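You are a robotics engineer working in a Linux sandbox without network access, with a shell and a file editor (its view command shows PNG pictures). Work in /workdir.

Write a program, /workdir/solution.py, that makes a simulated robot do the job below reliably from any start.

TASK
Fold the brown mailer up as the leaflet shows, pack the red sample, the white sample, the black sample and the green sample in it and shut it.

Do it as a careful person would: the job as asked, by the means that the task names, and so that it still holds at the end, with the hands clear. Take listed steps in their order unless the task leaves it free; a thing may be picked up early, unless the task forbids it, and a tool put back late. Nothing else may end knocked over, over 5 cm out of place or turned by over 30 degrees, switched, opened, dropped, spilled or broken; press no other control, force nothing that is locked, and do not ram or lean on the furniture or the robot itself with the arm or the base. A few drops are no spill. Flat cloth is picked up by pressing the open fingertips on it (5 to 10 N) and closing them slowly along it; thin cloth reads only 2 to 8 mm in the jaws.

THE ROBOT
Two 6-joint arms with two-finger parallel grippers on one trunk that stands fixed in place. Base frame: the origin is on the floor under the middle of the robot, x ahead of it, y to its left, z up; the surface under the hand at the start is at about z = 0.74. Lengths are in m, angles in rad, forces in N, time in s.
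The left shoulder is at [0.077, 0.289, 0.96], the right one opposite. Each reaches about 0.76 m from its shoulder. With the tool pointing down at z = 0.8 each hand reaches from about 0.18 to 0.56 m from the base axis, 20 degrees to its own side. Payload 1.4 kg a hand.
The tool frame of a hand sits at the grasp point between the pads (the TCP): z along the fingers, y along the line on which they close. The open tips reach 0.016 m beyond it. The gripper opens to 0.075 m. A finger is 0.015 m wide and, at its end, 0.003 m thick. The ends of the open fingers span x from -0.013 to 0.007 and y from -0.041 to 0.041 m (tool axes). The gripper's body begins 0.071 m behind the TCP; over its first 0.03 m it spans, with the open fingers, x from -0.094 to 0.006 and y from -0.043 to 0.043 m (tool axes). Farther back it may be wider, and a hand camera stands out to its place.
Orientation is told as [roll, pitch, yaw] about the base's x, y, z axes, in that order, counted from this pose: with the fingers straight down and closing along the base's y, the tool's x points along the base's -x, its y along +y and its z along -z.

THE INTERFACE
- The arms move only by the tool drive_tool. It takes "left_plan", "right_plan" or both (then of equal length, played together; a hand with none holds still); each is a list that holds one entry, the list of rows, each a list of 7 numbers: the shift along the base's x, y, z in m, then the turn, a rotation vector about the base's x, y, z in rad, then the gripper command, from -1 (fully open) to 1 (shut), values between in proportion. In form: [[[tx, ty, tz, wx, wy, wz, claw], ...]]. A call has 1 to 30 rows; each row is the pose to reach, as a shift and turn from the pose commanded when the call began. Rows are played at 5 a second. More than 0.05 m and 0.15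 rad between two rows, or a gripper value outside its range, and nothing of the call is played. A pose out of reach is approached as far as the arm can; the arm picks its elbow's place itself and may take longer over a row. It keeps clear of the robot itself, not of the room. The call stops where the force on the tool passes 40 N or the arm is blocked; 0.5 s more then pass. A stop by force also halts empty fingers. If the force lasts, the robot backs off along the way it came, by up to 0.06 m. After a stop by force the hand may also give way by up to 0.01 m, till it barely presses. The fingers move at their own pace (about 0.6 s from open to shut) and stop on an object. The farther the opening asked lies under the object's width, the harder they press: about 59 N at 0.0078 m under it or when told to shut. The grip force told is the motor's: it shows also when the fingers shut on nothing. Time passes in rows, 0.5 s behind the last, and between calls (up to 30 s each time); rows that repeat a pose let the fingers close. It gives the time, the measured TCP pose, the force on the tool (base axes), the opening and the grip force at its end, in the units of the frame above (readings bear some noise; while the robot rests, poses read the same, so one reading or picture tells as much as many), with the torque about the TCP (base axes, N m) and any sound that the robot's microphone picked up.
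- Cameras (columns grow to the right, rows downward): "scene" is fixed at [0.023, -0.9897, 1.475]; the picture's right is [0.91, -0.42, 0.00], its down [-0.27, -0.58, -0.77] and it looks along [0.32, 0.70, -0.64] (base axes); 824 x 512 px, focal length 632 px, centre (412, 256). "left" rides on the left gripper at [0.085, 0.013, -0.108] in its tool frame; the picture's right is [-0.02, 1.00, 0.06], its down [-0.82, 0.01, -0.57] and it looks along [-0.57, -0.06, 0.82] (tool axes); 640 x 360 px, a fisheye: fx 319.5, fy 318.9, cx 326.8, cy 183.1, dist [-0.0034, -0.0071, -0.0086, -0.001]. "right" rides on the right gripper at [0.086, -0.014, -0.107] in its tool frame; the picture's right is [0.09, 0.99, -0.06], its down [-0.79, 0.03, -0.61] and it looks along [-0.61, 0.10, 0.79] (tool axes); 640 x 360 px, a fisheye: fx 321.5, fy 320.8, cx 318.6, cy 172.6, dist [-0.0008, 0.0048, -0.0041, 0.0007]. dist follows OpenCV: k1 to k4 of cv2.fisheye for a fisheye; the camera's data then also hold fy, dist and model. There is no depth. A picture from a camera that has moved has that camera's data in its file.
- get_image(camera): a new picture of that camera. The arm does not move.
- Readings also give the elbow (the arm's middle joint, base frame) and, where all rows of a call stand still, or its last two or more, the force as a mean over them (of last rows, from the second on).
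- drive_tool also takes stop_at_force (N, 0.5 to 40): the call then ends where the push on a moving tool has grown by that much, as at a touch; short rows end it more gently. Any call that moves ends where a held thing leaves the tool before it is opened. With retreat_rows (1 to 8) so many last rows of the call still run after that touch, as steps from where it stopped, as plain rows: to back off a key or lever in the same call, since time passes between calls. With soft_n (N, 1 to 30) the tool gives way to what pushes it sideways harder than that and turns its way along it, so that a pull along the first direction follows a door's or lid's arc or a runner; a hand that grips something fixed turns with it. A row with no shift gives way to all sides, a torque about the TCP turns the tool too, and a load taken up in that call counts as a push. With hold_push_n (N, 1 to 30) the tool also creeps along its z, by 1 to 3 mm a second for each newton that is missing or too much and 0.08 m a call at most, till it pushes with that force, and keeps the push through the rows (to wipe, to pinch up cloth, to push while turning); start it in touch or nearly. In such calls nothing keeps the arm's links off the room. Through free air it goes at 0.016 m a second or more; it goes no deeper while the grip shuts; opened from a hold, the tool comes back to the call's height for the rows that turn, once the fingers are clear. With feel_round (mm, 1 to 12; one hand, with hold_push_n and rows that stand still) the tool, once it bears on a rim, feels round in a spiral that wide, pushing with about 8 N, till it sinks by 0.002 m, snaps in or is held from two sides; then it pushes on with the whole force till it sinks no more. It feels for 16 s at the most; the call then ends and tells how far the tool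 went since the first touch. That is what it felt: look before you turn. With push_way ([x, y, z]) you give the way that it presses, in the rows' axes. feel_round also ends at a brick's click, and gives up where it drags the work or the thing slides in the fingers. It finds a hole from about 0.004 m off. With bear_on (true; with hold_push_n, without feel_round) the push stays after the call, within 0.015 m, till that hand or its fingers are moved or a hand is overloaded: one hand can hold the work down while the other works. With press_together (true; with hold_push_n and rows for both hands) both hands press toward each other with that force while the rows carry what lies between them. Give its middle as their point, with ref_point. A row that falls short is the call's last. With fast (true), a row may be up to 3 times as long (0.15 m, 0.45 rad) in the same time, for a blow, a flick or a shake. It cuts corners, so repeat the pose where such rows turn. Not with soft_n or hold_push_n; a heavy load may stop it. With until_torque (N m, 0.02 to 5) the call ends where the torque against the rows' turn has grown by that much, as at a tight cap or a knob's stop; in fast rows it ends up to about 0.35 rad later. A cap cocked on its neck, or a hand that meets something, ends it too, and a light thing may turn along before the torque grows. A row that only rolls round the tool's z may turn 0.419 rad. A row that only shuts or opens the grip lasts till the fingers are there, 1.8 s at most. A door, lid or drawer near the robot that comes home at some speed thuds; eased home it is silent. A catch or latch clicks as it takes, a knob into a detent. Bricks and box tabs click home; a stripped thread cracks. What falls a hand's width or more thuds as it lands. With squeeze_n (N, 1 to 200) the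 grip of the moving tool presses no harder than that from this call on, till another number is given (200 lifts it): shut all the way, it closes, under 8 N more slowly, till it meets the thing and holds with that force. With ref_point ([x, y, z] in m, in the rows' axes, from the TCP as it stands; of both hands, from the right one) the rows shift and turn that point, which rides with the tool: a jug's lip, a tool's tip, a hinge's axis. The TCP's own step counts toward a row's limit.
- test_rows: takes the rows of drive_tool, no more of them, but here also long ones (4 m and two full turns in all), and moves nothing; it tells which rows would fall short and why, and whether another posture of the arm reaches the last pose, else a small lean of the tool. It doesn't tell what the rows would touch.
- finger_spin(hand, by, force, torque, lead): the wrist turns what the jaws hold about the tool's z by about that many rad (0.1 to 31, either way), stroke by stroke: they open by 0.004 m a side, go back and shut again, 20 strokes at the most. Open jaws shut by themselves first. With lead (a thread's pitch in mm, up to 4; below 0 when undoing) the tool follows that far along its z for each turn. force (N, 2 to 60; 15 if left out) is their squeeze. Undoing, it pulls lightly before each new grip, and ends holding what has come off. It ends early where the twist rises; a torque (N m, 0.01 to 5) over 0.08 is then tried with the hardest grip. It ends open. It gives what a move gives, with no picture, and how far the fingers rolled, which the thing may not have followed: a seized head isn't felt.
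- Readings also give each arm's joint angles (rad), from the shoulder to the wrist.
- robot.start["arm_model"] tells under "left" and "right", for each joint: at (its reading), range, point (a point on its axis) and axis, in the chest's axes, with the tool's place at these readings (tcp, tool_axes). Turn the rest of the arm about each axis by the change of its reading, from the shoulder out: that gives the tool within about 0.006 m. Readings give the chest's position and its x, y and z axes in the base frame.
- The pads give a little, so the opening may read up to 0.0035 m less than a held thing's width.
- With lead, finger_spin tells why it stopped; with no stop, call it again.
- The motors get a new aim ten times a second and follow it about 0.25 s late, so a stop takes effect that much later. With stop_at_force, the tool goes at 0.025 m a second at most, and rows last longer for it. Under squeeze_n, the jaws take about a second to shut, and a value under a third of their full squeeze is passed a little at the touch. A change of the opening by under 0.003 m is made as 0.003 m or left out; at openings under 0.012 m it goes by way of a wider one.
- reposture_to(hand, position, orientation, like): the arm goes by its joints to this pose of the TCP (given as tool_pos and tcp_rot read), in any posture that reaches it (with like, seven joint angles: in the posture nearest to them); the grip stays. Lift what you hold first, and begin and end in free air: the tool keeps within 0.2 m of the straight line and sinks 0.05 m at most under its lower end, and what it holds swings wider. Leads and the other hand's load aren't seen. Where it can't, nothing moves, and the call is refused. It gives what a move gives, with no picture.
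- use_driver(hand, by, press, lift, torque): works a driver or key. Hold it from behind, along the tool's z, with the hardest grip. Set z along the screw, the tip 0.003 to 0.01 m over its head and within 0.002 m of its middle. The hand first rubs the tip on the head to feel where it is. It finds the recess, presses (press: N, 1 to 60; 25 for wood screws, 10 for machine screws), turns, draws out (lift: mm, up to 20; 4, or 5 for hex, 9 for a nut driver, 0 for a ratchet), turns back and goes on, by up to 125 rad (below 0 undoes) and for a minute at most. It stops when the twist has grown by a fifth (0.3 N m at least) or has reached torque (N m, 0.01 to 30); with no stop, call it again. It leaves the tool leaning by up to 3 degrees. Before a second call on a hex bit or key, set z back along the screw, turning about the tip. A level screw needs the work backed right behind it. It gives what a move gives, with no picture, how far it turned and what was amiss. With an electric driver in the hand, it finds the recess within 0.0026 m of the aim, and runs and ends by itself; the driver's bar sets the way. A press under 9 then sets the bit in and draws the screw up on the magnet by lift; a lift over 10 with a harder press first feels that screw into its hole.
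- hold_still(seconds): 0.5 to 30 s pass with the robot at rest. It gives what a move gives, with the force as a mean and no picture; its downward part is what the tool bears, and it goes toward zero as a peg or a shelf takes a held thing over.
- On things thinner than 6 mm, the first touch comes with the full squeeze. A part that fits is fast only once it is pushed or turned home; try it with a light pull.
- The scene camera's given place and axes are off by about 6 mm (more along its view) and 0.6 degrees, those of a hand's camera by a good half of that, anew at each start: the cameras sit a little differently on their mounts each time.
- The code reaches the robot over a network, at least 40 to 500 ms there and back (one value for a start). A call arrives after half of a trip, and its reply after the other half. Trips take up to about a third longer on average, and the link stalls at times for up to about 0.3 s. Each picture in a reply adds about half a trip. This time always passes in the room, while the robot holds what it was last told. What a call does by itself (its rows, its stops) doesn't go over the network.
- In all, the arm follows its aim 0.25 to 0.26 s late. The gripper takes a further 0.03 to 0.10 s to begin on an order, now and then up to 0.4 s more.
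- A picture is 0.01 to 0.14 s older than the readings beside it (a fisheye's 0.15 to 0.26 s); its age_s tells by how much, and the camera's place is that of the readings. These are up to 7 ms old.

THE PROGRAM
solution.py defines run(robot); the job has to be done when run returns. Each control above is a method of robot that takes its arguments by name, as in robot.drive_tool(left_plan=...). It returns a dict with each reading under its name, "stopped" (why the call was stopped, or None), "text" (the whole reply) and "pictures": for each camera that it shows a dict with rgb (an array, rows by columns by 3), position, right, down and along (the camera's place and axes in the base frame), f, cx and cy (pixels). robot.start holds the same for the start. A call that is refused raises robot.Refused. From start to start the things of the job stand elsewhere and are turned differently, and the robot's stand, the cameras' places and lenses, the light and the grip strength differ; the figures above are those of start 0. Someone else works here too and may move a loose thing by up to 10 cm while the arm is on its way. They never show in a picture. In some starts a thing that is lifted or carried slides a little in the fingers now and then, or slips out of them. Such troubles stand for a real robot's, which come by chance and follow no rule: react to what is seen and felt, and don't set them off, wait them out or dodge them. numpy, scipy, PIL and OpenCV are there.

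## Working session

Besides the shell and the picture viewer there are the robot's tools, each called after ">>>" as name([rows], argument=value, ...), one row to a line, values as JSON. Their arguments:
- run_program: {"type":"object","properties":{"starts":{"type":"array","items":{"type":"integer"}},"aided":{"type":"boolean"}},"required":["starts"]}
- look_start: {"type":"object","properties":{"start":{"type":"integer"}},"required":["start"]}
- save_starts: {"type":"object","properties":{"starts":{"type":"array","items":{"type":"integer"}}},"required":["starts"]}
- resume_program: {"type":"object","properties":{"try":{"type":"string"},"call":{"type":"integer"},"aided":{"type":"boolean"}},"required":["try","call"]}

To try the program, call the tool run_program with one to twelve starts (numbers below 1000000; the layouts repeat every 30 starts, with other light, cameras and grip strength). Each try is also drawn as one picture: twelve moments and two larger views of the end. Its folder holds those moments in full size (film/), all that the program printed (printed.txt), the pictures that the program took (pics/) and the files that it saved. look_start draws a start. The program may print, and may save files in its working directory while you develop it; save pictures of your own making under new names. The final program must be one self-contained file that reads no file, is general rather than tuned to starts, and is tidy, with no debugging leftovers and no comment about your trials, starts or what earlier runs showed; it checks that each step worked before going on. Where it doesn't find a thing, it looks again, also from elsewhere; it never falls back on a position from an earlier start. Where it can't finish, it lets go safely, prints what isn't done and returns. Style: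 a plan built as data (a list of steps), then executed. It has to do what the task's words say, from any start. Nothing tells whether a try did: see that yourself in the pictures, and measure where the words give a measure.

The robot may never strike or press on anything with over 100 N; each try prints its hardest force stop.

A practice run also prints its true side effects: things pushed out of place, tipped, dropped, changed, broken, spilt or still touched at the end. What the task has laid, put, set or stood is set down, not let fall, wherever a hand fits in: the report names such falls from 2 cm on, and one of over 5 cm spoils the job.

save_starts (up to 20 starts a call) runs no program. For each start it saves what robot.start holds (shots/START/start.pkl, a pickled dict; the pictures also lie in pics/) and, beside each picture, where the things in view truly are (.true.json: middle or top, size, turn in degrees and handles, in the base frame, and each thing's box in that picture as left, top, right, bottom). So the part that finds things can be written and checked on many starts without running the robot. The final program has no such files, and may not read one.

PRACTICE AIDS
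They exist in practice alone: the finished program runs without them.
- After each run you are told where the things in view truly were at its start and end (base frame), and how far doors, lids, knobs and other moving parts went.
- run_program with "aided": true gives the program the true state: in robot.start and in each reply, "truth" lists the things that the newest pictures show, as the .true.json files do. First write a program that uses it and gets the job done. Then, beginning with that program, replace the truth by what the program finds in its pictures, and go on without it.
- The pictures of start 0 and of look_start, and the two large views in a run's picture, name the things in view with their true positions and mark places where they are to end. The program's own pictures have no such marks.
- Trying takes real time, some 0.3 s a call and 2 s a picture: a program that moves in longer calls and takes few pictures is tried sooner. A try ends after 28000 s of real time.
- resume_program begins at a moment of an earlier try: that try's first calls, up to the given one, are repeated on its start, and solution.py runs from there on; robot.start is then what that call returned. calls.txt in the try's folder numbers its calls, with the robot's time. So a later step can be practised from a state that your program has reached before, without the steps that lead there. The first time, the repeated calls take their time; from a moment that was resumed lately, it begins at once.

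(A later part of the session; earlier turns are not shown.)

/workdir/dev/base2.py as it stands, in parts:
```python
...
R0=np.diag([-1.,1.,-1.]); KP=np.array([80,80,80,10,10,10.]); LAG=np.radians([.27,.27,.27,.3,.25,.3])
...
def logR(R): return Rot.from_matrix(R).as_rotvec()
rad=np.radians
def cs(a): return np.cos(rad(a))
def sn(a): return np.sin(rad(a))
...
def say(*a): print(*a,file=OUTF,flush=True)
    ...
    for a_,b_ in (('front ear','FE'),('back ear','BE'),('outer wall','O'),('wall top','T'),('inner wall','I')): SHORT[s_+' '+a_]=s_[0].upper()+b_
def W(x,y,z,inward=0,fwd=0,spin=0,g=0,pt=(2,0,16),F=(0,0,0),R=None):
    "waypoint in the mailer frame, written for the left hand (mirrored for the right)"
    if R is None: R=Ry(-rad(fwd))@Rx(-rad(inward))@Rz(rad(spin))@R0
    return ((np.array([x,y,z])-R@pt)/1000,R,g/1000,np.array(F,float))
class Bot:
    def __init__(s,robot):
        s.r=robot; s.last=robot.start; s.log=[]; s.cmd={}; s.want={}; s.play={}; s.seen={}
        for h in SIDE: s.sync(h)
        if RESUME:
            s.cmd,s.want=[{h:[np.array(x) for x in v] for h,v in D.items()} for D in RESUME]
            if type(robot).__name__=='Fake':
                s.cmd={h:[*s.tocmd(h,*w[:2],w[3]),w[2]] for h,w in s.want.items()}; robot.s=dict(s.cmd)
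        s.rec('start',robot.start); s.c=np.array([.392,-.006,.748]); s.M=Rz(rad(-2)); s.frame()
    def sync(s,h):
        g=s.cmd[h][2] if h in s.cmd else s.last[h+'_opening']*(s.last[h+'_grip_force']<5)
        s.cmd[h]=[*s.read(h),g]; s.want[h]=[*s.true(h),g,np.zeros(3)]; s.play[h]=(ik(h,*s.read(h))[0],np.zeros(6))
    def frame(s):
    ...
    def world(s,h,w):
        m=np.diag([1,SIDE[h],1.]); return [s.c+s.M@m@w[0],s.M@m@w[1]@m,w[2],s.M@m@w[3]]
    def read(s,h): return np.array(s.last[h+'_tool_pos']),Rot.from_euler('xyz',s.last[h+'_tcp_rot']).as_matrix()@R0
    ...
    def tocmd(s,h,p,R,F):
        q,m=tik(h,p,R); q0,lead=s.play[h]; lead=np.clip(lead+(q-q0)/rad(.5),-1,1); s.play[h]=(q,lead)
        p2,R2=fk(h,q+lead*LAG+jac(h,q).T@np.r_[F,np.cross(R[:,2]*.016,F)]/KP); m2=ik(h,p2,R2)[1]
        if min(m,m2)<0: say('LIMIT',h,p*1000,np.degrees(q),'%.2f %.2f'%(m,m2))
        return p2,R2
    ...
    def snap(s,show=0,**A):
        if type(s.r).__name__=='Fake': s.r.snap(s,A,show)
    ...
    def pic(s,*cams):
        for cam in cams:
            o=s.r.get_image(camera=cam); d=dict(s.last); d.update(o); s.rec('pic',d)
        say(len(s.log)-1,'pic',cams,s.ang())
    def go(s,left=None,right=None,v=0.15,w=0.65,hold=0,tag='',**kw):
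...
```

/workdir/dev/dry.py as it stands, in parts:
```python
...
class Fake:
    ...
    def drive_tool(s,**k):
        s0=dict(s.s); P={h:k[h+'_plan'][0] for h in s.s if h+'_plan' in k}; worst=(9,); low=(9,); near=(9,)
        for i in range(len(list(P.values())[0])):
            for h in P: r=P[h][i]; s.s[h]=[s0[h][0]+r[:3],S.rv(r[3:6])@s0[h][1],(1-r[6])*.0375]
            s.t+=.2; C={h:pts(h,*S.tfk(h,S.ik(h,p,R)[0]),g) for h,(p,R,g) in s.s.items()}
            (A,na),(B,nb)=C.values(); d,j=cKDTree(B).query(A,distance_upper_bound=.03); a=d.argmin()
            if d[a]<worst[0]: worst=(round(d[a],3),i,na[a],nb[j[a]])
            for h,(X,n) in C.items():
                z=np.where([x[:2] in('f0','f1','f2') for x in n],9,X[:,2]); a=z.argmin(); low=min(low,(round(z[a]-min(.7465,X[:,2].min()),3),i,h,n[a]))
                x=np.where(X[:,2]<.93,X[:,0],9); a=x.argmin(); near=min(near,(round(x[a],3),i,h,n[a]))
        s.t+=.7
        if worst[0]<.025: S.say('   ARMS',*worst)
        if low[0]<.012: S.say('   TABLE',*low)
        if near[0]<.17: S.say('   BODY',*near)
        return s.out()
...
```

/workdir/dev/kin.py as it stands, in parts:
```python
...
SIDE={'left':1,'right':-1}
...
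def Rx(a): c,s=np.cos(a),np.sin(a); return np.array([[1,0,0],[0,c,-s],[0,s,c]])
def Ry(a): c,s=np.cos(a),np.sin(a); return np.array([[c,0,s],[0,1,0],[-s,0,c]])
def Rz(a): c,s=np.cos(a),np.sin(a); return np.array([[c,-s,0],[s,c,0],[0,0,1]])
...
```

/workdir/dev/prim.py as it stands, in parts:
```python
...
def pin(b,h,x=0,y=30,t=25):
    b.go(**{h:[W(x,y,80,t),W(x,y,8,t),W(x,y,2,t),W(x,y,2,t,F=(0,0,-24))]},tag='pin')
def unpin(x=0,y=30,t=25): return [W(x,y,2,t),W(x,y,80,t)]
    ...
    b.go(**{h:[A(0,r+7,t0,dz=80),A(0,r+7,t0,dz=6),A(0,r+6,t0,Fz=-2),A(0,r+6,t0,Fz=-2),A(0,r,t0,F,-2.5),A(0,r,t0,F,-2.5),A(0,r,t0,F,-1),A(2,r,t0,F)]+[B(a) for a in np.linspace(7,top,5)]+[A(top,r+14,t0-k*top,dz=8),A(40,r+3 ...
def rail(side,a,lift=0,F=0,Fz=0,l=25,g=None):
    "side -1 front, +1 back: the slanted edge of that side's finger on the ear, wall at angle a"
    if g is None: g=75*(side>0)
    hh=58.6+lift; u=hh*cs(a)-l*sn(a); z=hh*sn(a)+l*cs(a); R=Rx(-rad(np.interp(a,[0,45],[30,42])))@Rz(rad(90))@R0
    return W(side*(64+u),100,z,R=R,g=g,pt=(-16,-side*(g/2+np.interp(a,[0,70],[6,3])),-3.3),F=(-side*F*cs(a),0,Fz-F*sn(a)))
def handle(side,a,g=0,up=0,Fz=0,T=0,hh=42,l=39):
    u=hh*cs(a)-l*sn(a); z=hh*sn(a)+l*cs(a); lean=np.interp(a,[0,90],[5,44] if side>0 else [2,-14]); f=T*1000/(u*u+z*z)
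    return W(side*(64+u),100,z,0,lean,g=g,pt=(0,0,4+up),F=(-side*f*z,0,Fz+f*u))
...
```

View /workdir/tmp/a.png

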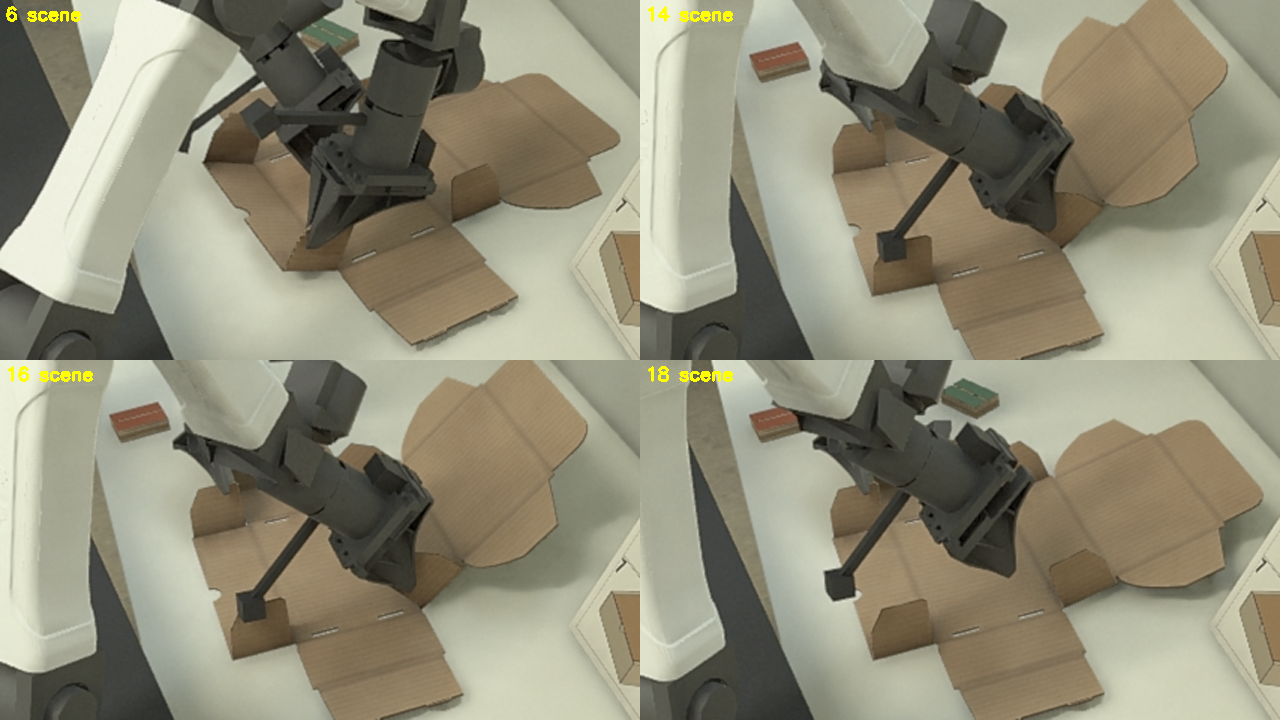

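```bash
cd /workdir
python - <<'E'
s=open('dev/prim.py').read()
s=s[:s.index('def handle')]+'''def handle(a,off,g=0,up=0,Fz=0,e=88,hh=42,l=39):
    "grip on the back ear: wall at a, tool leaning a+off, ear at e"
    Q=Ry(-rad(a))@Rx(rad(e-90)); p=np.array([64,100,0])+Q@[hh,0,l]
    return W(*p,R=Q@Ry(-rad(off))@R0,g=g,pt=(0,0,4+up),F=(0,0,Fz))
def stroke(b,h,a0,l0,a1,rest):
    H=lambda a,*x,**k: handle(a,l0-a0,*x,**k)
    b.go(**{h:[H(a0,30,45),H(a0,30),H(a0),H(a0),H(a0)]}); b.snap(0,B=a0)
    b.go(**{h:[H(a) for a in np.linspace(a0,a1,5)]},hold=10,tag='up'); b.snap(0,B=a1)
    b.go(**{h:[H((a1+rest)/2),H(rest),H(rest,30),H(rest,30),H(rest,30,25)]},tag='rel')
def front(a,g=75,F=0,Fz=0,r=62.4,dz=0,y=50,t=8,lean=5):
    return W(-64-r*cs(a)-1.5*sn(a),y,r*sn(a)-1.5*cs(a)+dz,t,lean,-90,g=g,pt=(5,-g/2,16),F=(F,0,Fz))
def frontup(b,h):
    F=6; A=front
    b.go(**{h:[A(0,r=69,dz=90),A(0,r=69,dz=6),A(0,r=68,Fz=-2),A(0,r=68,Fz=-2),A(0,75,F,-2.5),A(0,75,F,-2.5),A(0,75,F,-1),A(2,75,F),A(7,75,F,1),A(15,75,F,2),A(30,75,5,1.5)]},tag='30'); b.snap(1,F=30)
    b.go(**{h:[A(45,75,4,0,dz=-1),A(60,75,4,-1,dz=-6),A(75,50,3.5,-1,dz=-14),A(90,25,4,dz=-20,lean=0),A(90,0,4,dz=-20,lean=0)]},hold=3,tag='90')
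    b.go(**{h:A(90,0,0,-15,dz=-20,lean=0)},tag='press'); b.snap(0,F=90)
'''
open('dev/prim.py','w').write(s)
E
cat > dev/e5.py <<'E'
def main(b):
    b.snap(0,RFE=88,RBE=88,LFE=88,LBE=88,RT=8); P=(-10,45,35)
    b.go(right=W(-100,200,130,spin=-45,g=75)); pin(b,'left',*P); frontup(b,'right'); b.pic('scene')
    b.go(left=unpin(*P)+[W(50,110,120,g=30)])
    stroke(b,'left',0,4,54,23); stroke(b,'left',23,-2,80,38); stroke(b,'left',38,-5,91,46); b.pic('scene')
    b.go(left=[W(20,110,130,20,spin=45,g=75),rail(1,65,22),rail(1,46,5)],tag='over'); b.snap(0,B=46)
    b.go(left=[rail(1,a,F=F) for a,F in ((46,1),(60,3),(75,5),(88,8),(90,20))],tag='both'); b.snap(1,B=90); b.pic('scene')
    A=lambda g,dz:front(90,g,dz=dz,lean=0)
    b.go(right=[A(0,-20),A(20,-20),A(20,-20),A(20,40)],tag='free'); b.pic('scene')
E
RES=024:17 dev/mk dev/prim.py dev/e5.py
```

```text
   NEAR 3 l.f3-LBE 6 l.f4-LBE 4 l.f5-LBE -1 l.rail-LBE 5
   NEAR 5 l.f3-LBE 6 l.f3-LFE 6 l.f4-LBE 4 l.f4-LFE 4 l.f5-LBE -1 l.f5-LFE 1 l.rail-LBE 5
   ARMS 0.019 5 rail rail
   ARMS 0.021 0 cam j5
   NEAR 8 l.f2-LBE 5
   ARMS 0.002 7 j5 j5
9 t23 up l(-1 -1 0|0) 
   NEAR 9 l.cam-F 4 l.cam-LFE 6 l.f2-LBE 5
   ARMS 0.003 0 j5 j5
10 t26 rel l(-2 0 0|30) 
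LIMIT left [484.7  93.7 849.2] [-22.9  75.9  13.2  94.8   2.3 -21. ] -0.07 -0.11
LIMIT left [483.9  93.1 826.8] [-23.1  78.3  13.2  92.3   2.3 -21.2] -0.02 -0.06
   NEAR 11 l.f2-LBE 6
   ARMS 0.002 18 j5 j5
12 t33 up l(-2 -0 -1|0) 
   NEAR 12 l.f2-LBE 6
   ARMS 0.004 0 j5 j5
13 t36 rel l(1 0 3|30) 
LIMIT left [472.9  93.8 853.4] [-23.2  75.8  13.2  97.8   3.  -20.7] -0.12 -0.16
LIMIT left [470.9  93.3 831. ] [-23.4  78.1  13.2  95.4   3.  -20.9] -0.08 -0.11
   ARMS 0.022 1 cam j5
   ARMS 0.002 7 j5 j5
15 t43 up l(-1 -1 2|0) 
   ARMS 0.004 0 j5 j5
16 t46 rel l(1 1 3|30) 
   ARMS 0.009 3 cam j5
18 t50 over l(3 1 0|75) 
   ARMS 0.021 3 cam j5
19 t52 both l(-1 -2 1|75) 
   NEAR 19 l.f5-LW 6
   ARMS 0.022 2 cam j5
21 t54 free r(1 0 3|20) 
22 pic ('scene',) 
```

View /workdir/tmp/a.png

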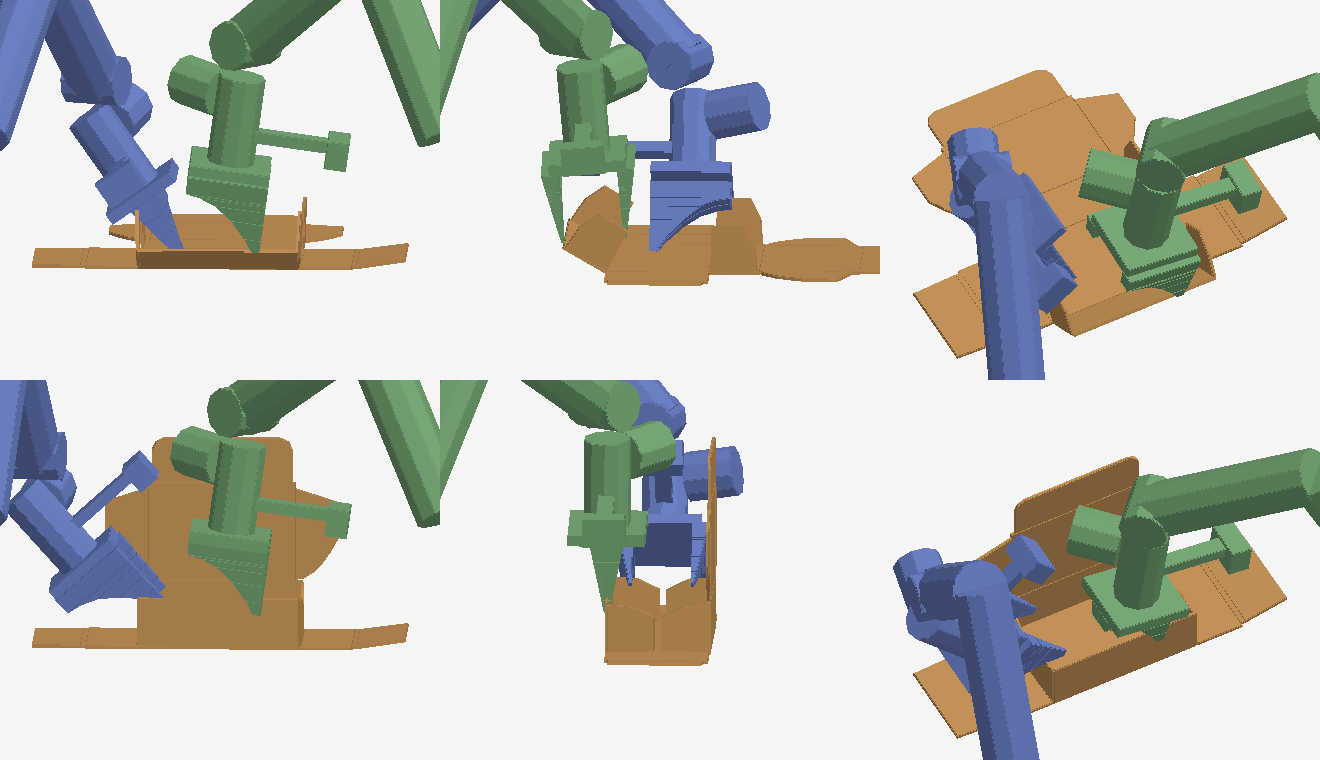

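```bash
cd /workdir && python - <<'E'
s=open('dev/prim.py').read()
s=s.replace("y=50,t=8,lean=5):\n","y=68,lean=5):\n    t=np.interp(a,[45,90],[7,22])\n").replace("e=88,hh=42","e=85,hh=42")
s=s.replace("[H(a0,30,45),H(a0,30)","[handle(a0,l0-a0+7,30,45),H(a0,30)").replace("H(rest,30,25)]","handle(rest,l0-a0+3,30,25)]")
open('dev/prim.py','w').write(s)
s=open('dev/e5.py').read()
s=s.replace("P=(-10,45,35)","P=(0,28,25)").replace("0,4,54,23","0,4,52,22").replace("23,-2,80,38","22,3,75,35").replace("38,-5,91,46","35,3,88,44").replace("46","44")
open('dev/e5.py','w').write(s)
E
RES=024:17 dev/mk dev/prim.py dev/e5.py
```

```text
   NEAR 3 l.rail-LBE 3
   NEAR 5 l.rail-LBE 3
   NEAR 8 l.f2-LBE 5
   NEAR 9 l.cam-F 3 l.cam-LFE 4 l.f2-LBE 5
   NEAR 11 l.f2-LBE 6
   NEAR 12 l.f2-LBE 6
   NEAR 14 l.f2-LBE 7
   NEAR 15 l.f2-LBE 7
   NEAR 19 l.f5-LW 6
22 pic ('scene',) 
```

>>> resume_program(try="024_start8", call=17, aided=true)

```text
start 8: the program ran to its end; ended at 125 s after 22 calls; force stops 0; side effects: sample box left back ear is still touched; picture: runs/026_start8/film.png
truly, at the start (base frame, m): brown mailer middle [0.391, -0.007, 0.748], turned -92.0 degrees; red sample middle [0.28, 0.346, 0.756], turned 0.0 degrees; brown mailer inside top [0.395, -0.007, 0.75], turned -92.0 degrees; white sample middle [0.41, -0.377, 0.756], turned -148.0 degrees; black sample middle [0.283, -0.264, 0.756], turned 177.0 degrees; green sample middle [0.507, 0.285, 0.756], turned -67.0 degrees; brown mailer left front ear middle [0.302, 0.125, 0.748], turned to -0.0 degrees (shut 90.0, open 0.0); brown mailer right front ear middle [0.293, -0.132, 0.748], turned to -0.0 degrees (shut 90.0, open 0.0); brown mailer right outer wall middle [0.387,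 -0.142, 0.748], turned to 0.0 degrees (shut 90.0, open 0.0); brown mailer right wall top middle [0.386, -0.176, 0.748], turned to 0.0 degrees (shut 90.0, open 0.0); brown mailer left outer wall middle [0.396, 0.128, 0.748], turned to 0.0 degrees (shut 90.0, open 0.0); brown mailer left wall top middle [0.397, 0.163, 0.748], turned to 0.0 degrees (shut 90.0, open 0.0); brown mailer right inner wall middle [0.385, -0.211, 0.748], turned to 0.0 degrees (shut 90.0, open 0.0); brown mailer left inner wall middle [0.398, 0.197, 0.748], turned to 0.0 degrees (shut 90.0, open 0.0); brown mailer front wall middle [0.296, -0.003, 0.748], turned to 0.0 degrees (shut 90.0, open 0.0); brown mailer right back ear middle [0.481, -0.138, 0.748], turned to 0.0 degrees (shut 90.0, open 0.0)
truly, at the end (base frame, m): brown mailer middle [0.401, -0.009, 0.748], turned -92.0 degrees; red sample middle [0.28, 0.346, 0.756], turned 0.0 degrees; brown mailer inside top [0.405, -0.009, 0.75], turned -92.0 degrees; white sample middle [0.41, -0.377, 0.756], turned -148.0 degrees; black sample middle [0.283, -0.264, 0.756], turned 177.0 degrees; green sample middle [0.507, 0.285, 0.756], turned -67.0 degrees; brown mailer left back ear middle [0.467, 0.091, 0.79], turned to 85.1 degrees (shut 90.0, open 0.0); brown mailer left outer wall middle [0.404, 0.126, 0.749], turned to 0.7 degrees (shut 90.0, open 0.0); brown mailer right front ear middle [0.304, -0.116, 0.776], turned to 71.6 degrees (shut 90.0, open 0.0); brown mailer left wall top middle [0.405, 0.16, 0.749], turned to -0.0 degrees (shut 90.0, open 0.0); brown mailer left front ear middle [0.31, 0.094, 0.777], turned to 88.2 degrees (shut 90.0, open 0.0); brown mailer back wall middle [0.486, -0.012, 0.772], turned to 47.4 degrees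 (shut 90.0, open 0.0); brown mailer left lid wing middle [0.554, 0.102, 0.842], turned to 0.0 degrees (shut 90.0, open 0.0); brown mailer front wall middle [0.305, -0.007, 0.749], turned to 0.8 degrees (shut 90.0, open 0.0); brown mailer left inner wall middle [0.406, 0.195, 0.749], turned to -0.0 degrees (shut 90.0, open 0.0); brown mailer right outer wall middle [0.397, -0.144, 0.748], turned to 0.1 degrees (shut 90.0, open 0.0)
truly, parts that move: brown mailer left front ear turns from 90 (shut) to 0 (open) degrees: -0 at the start, -0 to 88.4 on the way, 88.2 at the end; brown mailer right front ear turns from 90 (shut) to 0 (open) degrees: -0 at the start, -0 to 88.4 on the way, 71.6 at the end; brown mailer right outer wall turns from 90 (shut) to 0 (open) degrees: 0 at the start, 0 to 0.2 on the way, 0.1 at the end; brown mailer right wall top turns from 90 (shut) to 0 (open) degrees: 0 at the start, 0 to 5.5 on the way, 5.5 at the end; brown mailer left outer wall turns from 90 (shut) to 0 (open) degrees: 0 at the start, 0 to 0.7 on the way, 0.7 at the end; brown mailer left wall top turns from 90 (shut) to 0 (open) degrees: 0 at the start, 0 to 0 on the way, -0 at the end; brown mailer right inner wall turns from 90 (shut) to 0 (open) degrees: 0 at the start, 0 to 2.8 on the way, 2.8 at the end; brown mailer left inner wall turns from 90 (shut) to 0 (open) degrees: 0 at the start, 0 to 0 on the way, -0 at the end
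```

```bash
cd /workdir && dev/o 2
```

```text
runs/026_start8/ 06:50
2 t74 pin l(-2 2 -4|0) LBE88 LFE88 RBE88 RFE88 RI3 @[0.392, -0.006, 0.748] -92.0 0
3 t79 30 r(30 -13 14|75) RT6 @[0.394, -0.005, 0.748] -91.0 0
4 t81 90 r(29 -7 7|0) 
5 t82 press r(-27 32 -27|0) RFE76
6 pic ('scene',) 
9 t93 up l(-2 -1 1|2) B51 F1 LBE85 RFE75 @[0.396, -0.007, 0.75] -93.0 1
10 t96 rel l(-0 3 -2|30) B21 @[0.396, -0.007, 0.748] -93.0 0
12 t103 up l(-1 -0 1|2) B70 F3 RFE72 @[0.395, -0.007, 0.753] -93.0 4
13 t106 rel l(0 1 -1|30) B30 F1 @[0.395, -0.006, 0.748] -93.0 0
15 t114 up l(0 -1 -1|2) B82 F2 LBE86 @[0.397, -0.007, 0.75] -93.0 2
16 t117 rel l(1 3 -0|30) B36 F1 LBE85 @[0.398, -0.008, 0.748] -93.0 0
17 pic ('scene',) 
18 t121 over l(7 1 10|75) B28 LBE86 @[0.401, -0.009, 0.754] -92.0 5
19 t123 both l(22 3 5|75) B48 LBE85 LO1 @[0.4, -0.009, 0.748] -92.0 0
20 pic ('scene',) 
21 t125 free r(-1 0 -1|20) B47 @[0.401, -0.009, 0.748] -92.0 0
22 pic ('scene',) 
39 125.1 s get_image
```

View /workdir/tmp/a.png

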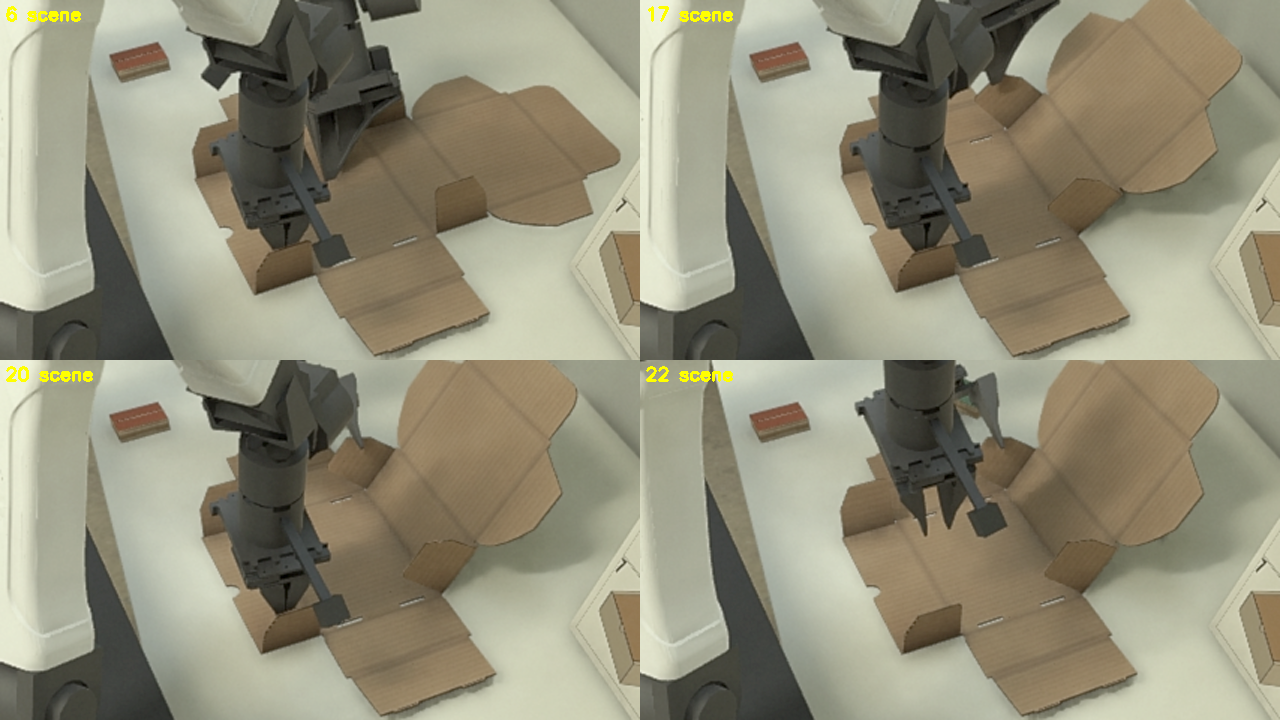

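```bash
cd /workdir
cat > dev/e5.py <<'E'
def main(b):
    if type(b.r).__name__=='Fake': return
    h='right'; p0,R0_=b.cmd[h][:2]
    for y in (0,-.05,-.1,-.15,-.2):
        out=[]
        for lean in (15,30,45):
            R=Ry(-rad(lean))@R0; xs=np.arange(.40,.17,-.01)
            rows=[[*map(float,np.array([x,y,.785])-p0),*map(float,logR(R@R0_.T)),1.] for x in xs]
            o=b.r.test_rows(right_plan=[rows]); out.append(o['text'][:150 if y else 400].replace('\n',' '))
        say(y,*out)
E
dev/mk dev/prim.py dev/e5.py
```

```text
(no output)
```

>>> run_program(starts=[8], aided=true)

```text
start 8: the program ran to its end; ended at 1 s after 15 calls; force stops 0; side effects: none; picture: runs/027_start8/film.png
truly, at the start (base frame, m): brown mailer middle [0.391, -0.007, 0.748], turned -92.0 degrees; red sample middle [0.28, 0.346, 0.756], turned 0.0 degrees; brown mailer inside top [0.395, -0.007, 0.75], turned -92.0 degrees; white sample middle [0.41, -0.377, 0.756], turned -148.0 degrees; black sample middle [0.283, -0.264, 0.756], turned 177.0 degrees; green sample middle [0.507, 0.285, 0.756], turned -67.0 degrees; brown mailer left front ear middle [0.302, 0.125, 0.748], turned to -0.0 degrees (shut 90.0, open 0.0); brown mailer right front ear middle [0.293, -0.132, 0.748], turned to -0.0 degrees (shut 90.0, open 0.0); brown mailer right outer wall middle [0.387, -0.142, 0.748], turned to 0.0 degrees (shut 90.0, open 0.0); brown mailer right wall top middle [0.386, -0.176, 0.748], turned to 0.0 degrees (shut 90.0, open 0.0); brown mailer left outer wall middle [0.396, 0.128, 0.748], turned to 0.0 degrees (shut 90.0, open 0.0); brown mailer left wall top middle [0.397, 0.163, 0.748], turned to 0.0 degrees (shut 90.0, open 0.0);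 brown mailer right inner wall middle [0.385, -0.211, 0.748], turned to 0.0 degrees (shut 90.0, open 0.0); brown mailer left inner wall middle [0.398, 0.197, 0.748], turned to 0.0 degrees (shut 90.0, open 0.0); brown mailer front wall middle [0.296, -0.003, 0.748], turned to 0.0 degrees (shut 90.0, open 0.0); brown mailer right back ear middle [0.481, -0.138, 0.748], turned to 0.0 degrees (shut 90.0, open 0.0)
truly, at the end (base frame, m): brown mailer middle [0.391, -0.007, 0.748], turned -92.0 degrees; red sample middle [0.28, 0.346, 0.756], turned 0.0 degrees; brown mailer inside top [0.395, -0.007, 0.75], turned -92.0 degrees; white sample middle [0.41, -0.377, 0.756], turned -148.0 degrees; black sample middle [0.283, -0.264, 0.756], turned 177.0 degrees; green sample middle [0.507, 0.285, 0.756], turned -67.0 degrees; brown mailer left front ear middle [0.302, 0.125, 0.748], turned to -0.0 degrees (shut 90.0, open 0.0); brown mailer right front ear middle [0.293, -0.132, 0.748], turned to -0.0 degrees (shut 90.0, open 0.0); brown mailer right outer wall middle [0.387, -0.142, 0.748], turned to 0.0 degrees (shut 90.0, open 0.0); brown mailer right wall top middle [0.386, -0.176, 0.748], turned to 0.0 degrees (shut 90.0, open 0.0); brown mailer left outer wall middle [0.396, 0.128, 0.748], turned to 0.0 degrees (shut 90.0, open 0.0); brown mailer left wall top middle [0.397, 0.163, 0.748], turned to 0.0 degrees (shut 90.0, open 0.0); brown mailer right inner wall middle [0.385, -0.211, 0.748], turned to 0.0 degrees (shut 90.0, open 0.0); brown mailer left inner wall middle [0.398, 0.197, 0.748], turned to 0.0 degrees (shut 90.0, open 0.0); brown mailer front wall middle [0.296, -0.003, 0.748], turned to 0.0 degrees (shut 90.0, open 0.0); brown mailer right back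 ear middle [0.481, -0.138, 0.748], turned to 0.0 degrees (shut 90.0, open 0.0)
truly, parts that move: brown mailer left front ear turns from 90 (shut) to 0 (open) degrees: -0 at the start, -0 to -0 on the way, -0 at the end; brown mailer right front ear turns from 90 (shut) to 0 (open) degrees: -0 at the start, -0 to -0 on the way, -0 at the end; brown mailer right outer wall turns from 90 (shut) to 0 (open) degrees: 0 at the start, 0 to 0 on the way, 0 at the end; brown mailer right wall top turns from 90 (shut) to 0 (open) degrees: 0 at the start, 0 to 0 on the way, 0 at the end; brown mailer left outer wall turns from 90 (shut) to 0 (open) degrees: 0 at the start, 0 to 0 on the way, 0 at the end; brown mailer left wall top turns from 90 (shut) to 0 (open) degrees: 0 at the start, 0 to 0 on the way, 0 at the end; brown mailer right inner wall turns from 90 (shut) to 0 (open) degrees: 0 at the start, 0 to 0 on the way, 0 at the end; brown mailer left inner wall turns from 90 (shut) to 0 (open) degrees: 0 at the start, 0 to 0 on the way, 0 at the end
```

```bash
cd /workdir && d=$(ls -dt runs/*/ | head -1); cat ${d}out.txt
```

```text
0 right hand would fall short: row 5, 6, 7, 8, 9, 10, 11, 12, 13, 14, 15, 16, 17, 18, 19, 20, 21, 22, 23 (row 5: the arm would meet the other arm; short by 0.008 m and 0.0 rad; no clear posture reaches the last pose from here; it does with the tool turned by [-0.175, 0.192, -0.052] rad about the base axes) right hand would fall short: row 1, 2, 3, 4, 5, 6, 7, 8, 9, 10, 11, 12, 13, 14, 15, 16, 17, 18, 19, 20, 21, 22, 23 (row 1: the arm would meet the other arm; short by 0.037 m and 0.087 rad; no clear posture reaches the last pose from here; it does with the tool turned by [0.0, 0.524, 0.0] rad about the base axes) right hand would fall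 short: row 1, 2, 3, 4, 5, 6, 7, 8, 9, 10, 11, 12, 13, 14, 15, 16, 17, 18, 19, 20, 21, 22, 23 (row 1: the arm would meet the other arm; short by 0.021 m and 0.07 rad; no clear posture reaches the last pose from here)
-0.05 right hand would fall short: row 23 (row 23: the arm would meet the robot's body; short by 0.01 m and 0.0 rad; no clear posture reaches the last pose  right hand would fall short: row 10, 11, 12, 13, 14, 15, 16, 17, 18, 19, 20, 21, 22, 23 (row 10: the arm would meet the robot's body; short by 0.004 m right hand would fall short: row 9, 10, 11, 12, 13, 14, 15, 16, 17, 18, 19, 20, 21, 22, 23 (row 9: the arm would meet the robot's body; short by 0.004
-0.1 right hand would fall short: row 23 (row 23: the arm would meet the robot's body; short by 0.011 m and 0.0 rad; no clear posture reaches the last pose right hand would fall short: row 10, 11, 12, 13, 14, 15, 16, 17, 18, 19, 20, 21, 22, 23 (row 10: the arm would meet the robot's body; short by 0.005 m right hand would fall short: row 9, 10, 11, 12, 13, 14, 15, 16, 17, 18, 19, 20, 21, 22, 23 (row 9: the arm would meet the robot's body; short by 0.004
-0.15 right hand would fall short: row 23 (row 23: the arm would meet the robot's body; short by 0.011 m and 0.0 rad; no clear posture reaches the last pose right hand would fall short: row 10, 11, 12, 13, 14, 15, 16, 17, 18, 19, 20, 21, 22, 23 (row 10: the arm would meet the robot's body; short by 0.005 m right hand would fall short: row 9, 10, 11, 12, 13, 14, 15, 16, 17, 18, 19, 20, 21, 22, 23 (row 9: the arm would meet the robot's body; short by 0.004
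-0.2 right hand would fall short: row 19, 20, 21, 22, 23 (row 19: the arm would meet the robot's body; short by 0.004 m and 0.0 rad; no clear posture reach right hand would fall short: row 10, 11, 12, 13, 14, 15, 16, 17, 18, 19, 20, 21, 22, 23 (row 10: the arm would meet the robot's body; short by 0.004 m right hand would fall short: row 9, 10, 11, 12, 13, 14, 15, 16, 17, 18, 19, 20, 21, 22, 23 (row 9: the arm would meet the robot's body; short by 0.004
```

```bash
cd /workdir
python - <<'E'
s=open('dev/base2.py').read()
s=s.replace("F=(0,0,0),R=None):","F=(0,0,0),R=None,at=None,T=(0,0,0)):").replace("g/1000,np.array(F,float))","g/1000,np.r_[F,np.cross(R@(pt if at is None else at)/1000,F)+T])")
s=s.replace("s.M@m@w[3]]","np.r_[s.M@m@w[3][:3],SIDE[h]*s.M@m@w[3][3:]]]").replace("g,np.zeros(3)]","g,np.zeros(6)]").replace("np.r_[F,np.cross(R[:,2]*.016,F)]/KP","F/KP")
s=s.replace("            if type(robot).__name__=='Fake':\n","            for w in s.want.values():\n                if len(w[3])==3: w[3]=np.r_[w[3],np.cross(w[1][:,2]*.016,w[3])]\n            if type(robot).__name__=='Fake':\n")
open('dev/base2.py','w').write(s)
s=open('dev/dry.py').read()
s=s.replace("X[:,2]<.93","X[:,2]<.852").replace("near[0]<.17:","near[0]<.178:")
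open('dev/dry.py','w').write(s)
s=open('dev/prim.py').read()
s=s[:s.index('def rail')]+'''def rail(a,lift=0,Fx=0,Fz=0,l=30,g=58,share=0):
    "slanted edge of the front finger on the front ear, wall at angle a"
    hh=58.2+lift; u=hh*cs(a)-l*sn(a); z=hh*sn(a)+l*cs(a); R=Rx(-rad(42))@Rz(rad(90))@R0; y=g/2+4
    return W(-64-u,100,z,R=R,g=g,pt=(-16,y,-3.3),at=(-16,y*(1-2*share),-3.3),F=(Fx,0,Fz))
def handle(side,a,off,g=0,up=0,Fz=0,e=88,T=0):
    "grip on an ear: wall at a, tool leaning off+side*a, ear at e"
    hh,l=(42,39) if side>0 else (28,42)
    Q=Ry(-rad(side*a))@Rx(rad(e-90)); p=np.array([64*side,100,0])+Q@[hh*side,0,l]
    return W(*p,R=Q@Ry(-rad(off))@R0,g=g,pt=(0,0,4+up),F=(0,0,Fz),T=(0,-side*T,0))
def stroke(b,h,side,a0,l0,a1,rest,hold=10):
    off=l0-side*a0; H=lambda a,*x,**k: handle(side,a,off,*x,**k); K='FB'[side>0]; E=h[0].upper()+K+'E'; e=76
    b.go(**{h:[handle(side,a0,off+7*(side>0),30,45),H(a0,30),H(a0),H(a0),H(a0)]}); b.snap(0,**{K:a0,E:88})
    b.go(**{h:[H(a0+(a1-a0)*u,e=88+(e-88)*min(1,1.5*u),T=.22,Fz=-3) for u in np.linspace(.1,1,5)]},hold=hold,tag='up'); b.snap(0,**{K:a1,E:e})
    if rest: b.go(**{h:[H((a1+rest)/2,e=82),H(rest),H(rest,30),H(rest,30),handle(side,rest,off+3,30,30)]},tag='rel'); b.snap(0,**{K:rest,E:88})
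    return H
'''
open('dev/prim.py','w').write(s)
E
cat > dev/e5.py <<'E'
def main(b):
    b.snap(0,RFE=88,RBE=88,LFE=88,LBE=88,RT=8); P=lambda z,F=0:W(-5,15,z,22,22,F=(0,0,F))
    b.go(left=[P(80),P(8),P(2),P(2,-15)],right=W(-90,120,110,g=30),tag='pin')
    stroke(b,'right',-1,0,10,40,15); stroke(b,'right',-1,15,20,65,29); stroke(b,'right',-1,29,25,86,46,60); b.pic('scene')
    stroke(b,'right',1,0,4,52,21); stroke(b,'right',1,21,3,74,33); H=stroke(b,'right',1,33,3,87,0,0)
    b.go(right=H(87,e=76,T=.22,Fz=-12),tag='press')
    b.go(left=[P(2),P(100),W(-40,100,120,30,spin=45,g=58),rail(65,28),rail(48,8)],tag='over'); b.snap(0); b.pic('scene')
    b.go(left=[rail(48),rail(50,0,2,-5),rail(60,0,1.5,-8),rail(75,0,1,-8),rail(88,0,0,-8)],tag='rail')
    b.go(left=rail(90,0,0,-22,share=.5),tag='both'); b.snap(1,F=90); b.pic('scene')
    b.go(right=[H(87,e=80),H(87,30,e=80),H(87,30,e=80),H(87,30,50,e=80)],tag='free'); b.pic('scene')
E
RES=024:17 dev/mk dev/prim.py dev/e5.py
```

```text
   NEAR 2 r.f2-RFE 7
   NEAR 3 l.rail-LFE 8 r.f2-RFE 7
   NEAR 5 r.f2-RFE 3
   NEAR 6 l.rail-LFE 4 r.f2-RFE 3 r.rail-RBE 4
   NEAR 8 r.f2-RFE 3
   NEAR 11 l.rail-LFE 5 r.f2-RFE 3 r.f5-RBE 8 r.rail-RBE -1
   NEAR 12 l.rail-LFE 6
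   NEAR 14 l.rail-LFE 6 r.f2-RBE 5
   NEAR 15 l.rail-LFE 6 r.cam-F 8 r.cam-RFE 5 r.f2-RBE 5
   NEAR 16 l.rail-LFE 6
   NEAR 17 l.rail-LFE 6 r.f2-RBE 5
   NEAR 18 l.rail-LFE 6 r.f2-RBE 5
   NEAR 19 l.rail-LFE 6
   NEAR 20 l.rail-LFE 6 r.f2-RBE 6
   NEAR 21 l.f4-LID 5 l.f5-LID 5 l.rail-LFE 6 l.rail-LID 7 l.rail-LW 7 r.f2-RBE 6
   NEAR 23 r.f2-RBE 6
   NEAR 26 r.f2-RBE 6
29 pic ('scene',) 
```

```bash
cd /workdir && sed -i 's/W(-5,15,z,22,22/W(-12,8,z,22,24/' dev/e5.py && sed -i 's/; e=76$/; e=76 if side>0 else 72/' dev/prim.py && RES=024:17 dev/mk dev/prim.py dev/e5.py | grep -v 'NEAR [0-9]* r.f2-R.E .$'
```

```text
   NEAR 6 r.f2-RFE 3 r.rail-RBE 5
   NEAR 11 r.f2-RFE 3 r.rail-RBE -1
   NEAR 15 r.cam-F 8 r.cam-RFE 5 r.f2-RBE 5
29 pic ('scene',) 
```

>>> resume_program(try="024_start8", call=17, aided=true)

```text
start 8: the program ran to its end; ended at 156 s after 29 calls; force stops 0; side effects: sample box left front ear is still touched; sample box left back ear is still touched; picture: runs/028_start8/film.png
truly, at the start (base frame, m): brown mailer middle [0.391, -0.007, 0.748], turned -92.0 degrees; red sample middle [0.28, 0.346, 0.756], turned 0.0 degrees; brown mailer inside top [0.395, -0.007, 0.75], turned -92.0 degrees; white sample middle [0.41, -0.377, 0.756], turned -148.0 degrees; black sample middle [0.283, -0.264, 0.756], turned 177.0 degrees; green sample middle [0.507, 0.285, 0.756], turned -67.0 degrees; brown mailer left front ear middle [0.302, 0.125, 0.748], turned to -0.0 degrees (shut 90.0, open 0.0); brown mailer right front ear middle [0.293, -0.132, 0.748], turned to -0.0 degrees (shut 90.0, open 0.0); brown mailer right outer wall middle [0.387, -0.142, 0.748], turned to 0.0 degrees (shut 90.0, open 0.0); brown mailer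 right wall top middle [0.386, -0.176, 0.748], turned to 0.0 degrees (shut 90.0, open 0.0); brown mailer left outer wall middle [0.396, 0.128, 0.748], turned to 0.0 degrees (shut 90.0, open 0.0); brown mailer left wall top middle [0.397, 0.163, 0.748], turned to 0.0 degrees (shut 90.0, open 0.0); brown mailer right inner wall middle [0.385, -0.211, 0.748], turned to 0.0 degrees (shut 90.0, open 0.0); brown mailer left inner wall middle [0.398, 0.197, 0.748], turned to 0.0 degrees (shut 90.0, open 0.0); brown mailer front wall middle [0.296, -0.003, 0.748], turned to 0.0 degrees (shut 90.0, open 0.0); brown mailer right back ear middle [0.481, -0.138, 0.748], turned to 0.0 degrees (shut 90.0, open 0.0)
truly, at the end (base frame, m): brown mailer middle [0.392, -0.006, 0.748], turned -92.0 degrees; brown mailer inside top [0.396, -0.006, 0.75], turned -92.0 degrees; white sample middle [0.41, -0.377, 0.756], turned -148.0 degrees; black sample middle [0.283, -0.264, 0.756], turned 177.0 degrees; green sample middle [0.507, 0.285, 0.756], turned -67.0 degrees; brown mailer right front ear middle [0.354, -0.106, 0.778], turned to 87.3 degrees (shut 90.0, open 0.0); brown mailer left front ear middle [0.361, 0.093, 0.778], turned to 93.5 degrees (shut 90.0, open 0.0); brown mailer left back ear middle [0.432, 0.093, 0.78], turned to 89.6 degrees (shut 90.0, open 0.0); brown mailer right back ear middle [0.426, -0.113, 0.78], turned to 79.2 degrees (shut 90.0, open 0.0); brown mailer right outer wall middle [0.388, -0.141, 0.748], turned to 0.0 degrees (shut 90.0, open 0.0); brown mailer left outer wall middle [0.397, 0.129, 0.748], turned to 0.2 degrees (shut 90.0, open 0.0); brown mailer right wall top middle [0.386, -0.176, 0.749], turned to 5.5 degrees (shut 90.0, open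 0.0); brown mailer left lid wing middle [0.466, 0.107, 0.875], turned to 0.0 degrees (shut 90.0, open 0.0); brown mailer right lid wing middle [0.458, -0.124, 0.875], turned to 0.0 degrees (shut 90.0, open 0.0); brown mailer front wall middle [0.329, -0.004, 0.78], turned to 91.9 degrees (shut 90.0, open 0.0); brown mailer left wall top middle [0.398, 0.164, 0.749], turned to -0.0 degrees (shut 90.0, open 0.0)
truly, parts that move: brown mailer left front ear turns from 90 (shut) to 0 (open) degrees: -0 at the start, -0 to 93.5 on the way, 93.5 at the end; brown mailer right front ear turns from 90 (shut) to 0 (open) degrees: -0 at the start, -0 to 88.5 on the way, 87.3 at the end; brown mailer right outer wall turns from 90 (shut) to 0 (open) degrees: 0 at the start, 0 to 0 on the way, 0 at the end; brown mailer right wall top turns from 90 (shut) to 0 (open) degrees: 0 at the start, 0 to 5.5 on the way, 5.5 at the end; brown mailer left outer wall turns from 90 (shut) to 0 (open) degrees: 0 at the start, 0 to 0.2 on the way, 0.2 at the end; brown mailer left wall top turns from 90 (shut) to 0 (open) degrees: 0 at the start, 0 to 0 on the way, -0 at the end; brown mailer right inner wall turns from 90 (shut) to 0 (open) degrees: 0 at the start, 0 to 2.8 on the way, 2.8 at the end; brown mailer left inner wall turns from 90 (shut) to 0 (open) degrees: 0 at the start, 0 to 0 on the way, -0 at the end
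```

```bash
cd /workdir && dev/o 2
```

```text
runs/028_start8/ 06:58
1 t73 pin l(-2 3 -1|0) r(-2 1 -1|30) LBE88 LFE88 RBE88 RFE88 RI3 RT5 @[0.392, -0.006, 0.748] -92.0 0
3 t80 up r(-2 2 1|2) F40 RFE72
4 t83 rel r(-2 0 -1|30) F18 RFE87
6 t91 up r(-1 1 -1|2) F68 RFE72
7 t94 rel r(-2 -0 -0|30) F35 RFE87
11 t113 up r(-2 1 1|2) F92 RFE71
12 t116 rel r(-1 1 -1|30) F53 RFE87
13 pic ('scene',) 
15 t124 up r(-2 0 -2|2) B51 RBE76 RT6
16 t127 rel r(0 -2 -1|30) B21 RBE87
18 t134 up r(-1 0 -3|2) B74 RBE76
19 t138 rel r(-3 -2 -1|30) B32 RBE88
21 t143 up r(-2 0 -1|2) B86 RBE76
22 t144 press r(-4 3 -5|2) 
23 t150 over l(-1 0 -1|58) 
24 pic ('scene',) 
25 t151 rail l(-6 0 2|58) LBE89 LFE93
26 t153 both l(-9 1 1|58) 
27 pic ('scene',) 
28 t156 free r(-1 1 -2|30) F92 LBE90 LFE94 RBE79
29 pic ('scene',) 
46 155.6 s get_image
```

View /workdir/tmp/a.png

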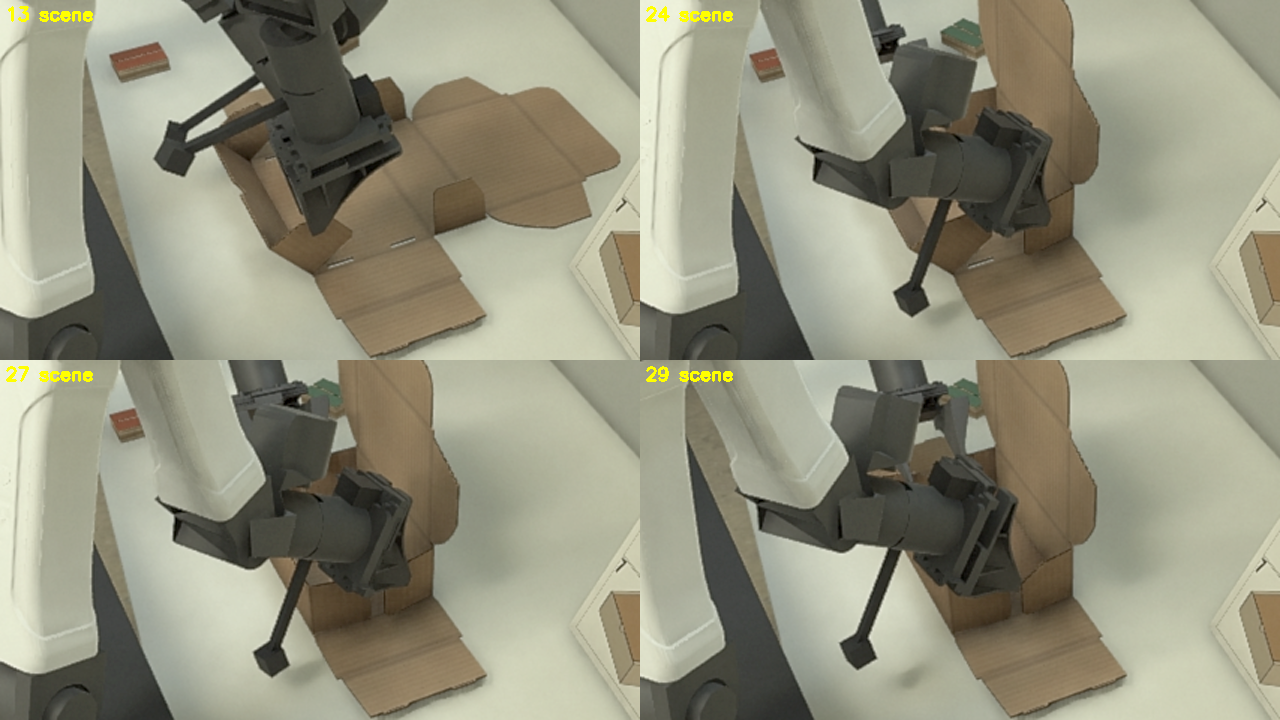

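```bash
cd /workdir && cp dev/e5.py dev/e7.py
sed -n 41,46p runs/028_start8/calls.txt | cut -c1-50
cat >> dev/prim.py <<'E'
def push(y,z,t,lean,g=0,x=-8,F=(0,0,0)): return W(x,y,z,R=Rx(-rad(t))@Ry(-rad(lean))@R0,g=g,pt=(2,-g/2-2,15),F=F)
def roll(b,h):
    P=[push(255,60,45,10),push(250,1,45,10),push(222,1,45,10)]
    P+=[push(103+r*cs(a)+2*sn(a),r*sn(a)-2*cs(a),t,lean,g) for a,r,t,lean,g in ((10,108,45,10,0),(25,100,45,15,0),(45,98,40,25,0),(65,98,25,27,20),(80,102,15,27,45),(92,106,8,27,70))]
    b.go(**{h:P},tag='raise'); b.snap(0,RO=90); b.pic('scene')
    D=lambda d,r,g,f=2: push(98+r*cs(d)+2*sn(d),65+r*sn(d)-2*cs(d),0,27,g,F=(0,-f*sn(d),f*cs(d)))
    b.go(**{h:[D(115,42,75),D(140,42,75)]},tag='140')
    b.go(**{h:[D(160,42,75),D(180,42,70)]},tag='180'); b.pic('scene')
    b.go(**{h:[D(200,42,60),D(215,42,45)]},tag='215')
    G=lambda g,z,y=99.7: W(-8,y,z,0,27,g=g)
    b.go(**{h:[D(235,42,30,0),G(20,22,95)]},tag='250'); b.pic('scene')
    b.go(**{h:[G(0,20)]},hold=5,tag='pinch'); b.pic(h)
E
cat > dev/e5.py <<'E'
def main(b):
    b.snap(0,RFE=88,RBE=88,LFE=88,LBE=88,RT=8,F=90,B=87); H=lambda *x,**k: handle(1,87,-30,*x,**k)
    b.go(right=[H(e=80),H(e=95),H(e=92),H(30,e=92),H(30,e=92),H(30,50,e=92),W(-8,200,100,20,30)],tag='free')
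    roll(b,'right')
    b.go(right=[W(-8,99.7,20,0,27,g=40),W(-8,99.7,90,0,27,g=40)],tag='off'); b.pic('scene','right')
E
RES=028:43 dev/mk dev/prim.py dev/e5.py
```

```text
41 149.6 s get_image
42 151.4 s drive_tool
43 152.6 s drive_tool
44 152.7 s get_image
45 155.5 s drive_tool
46 155.6 s get_image
   NEAR 0 r.f2-RBE 6
   NEAR 2 r.f2-RI 7
14 pic ('scene', 'right') 
```

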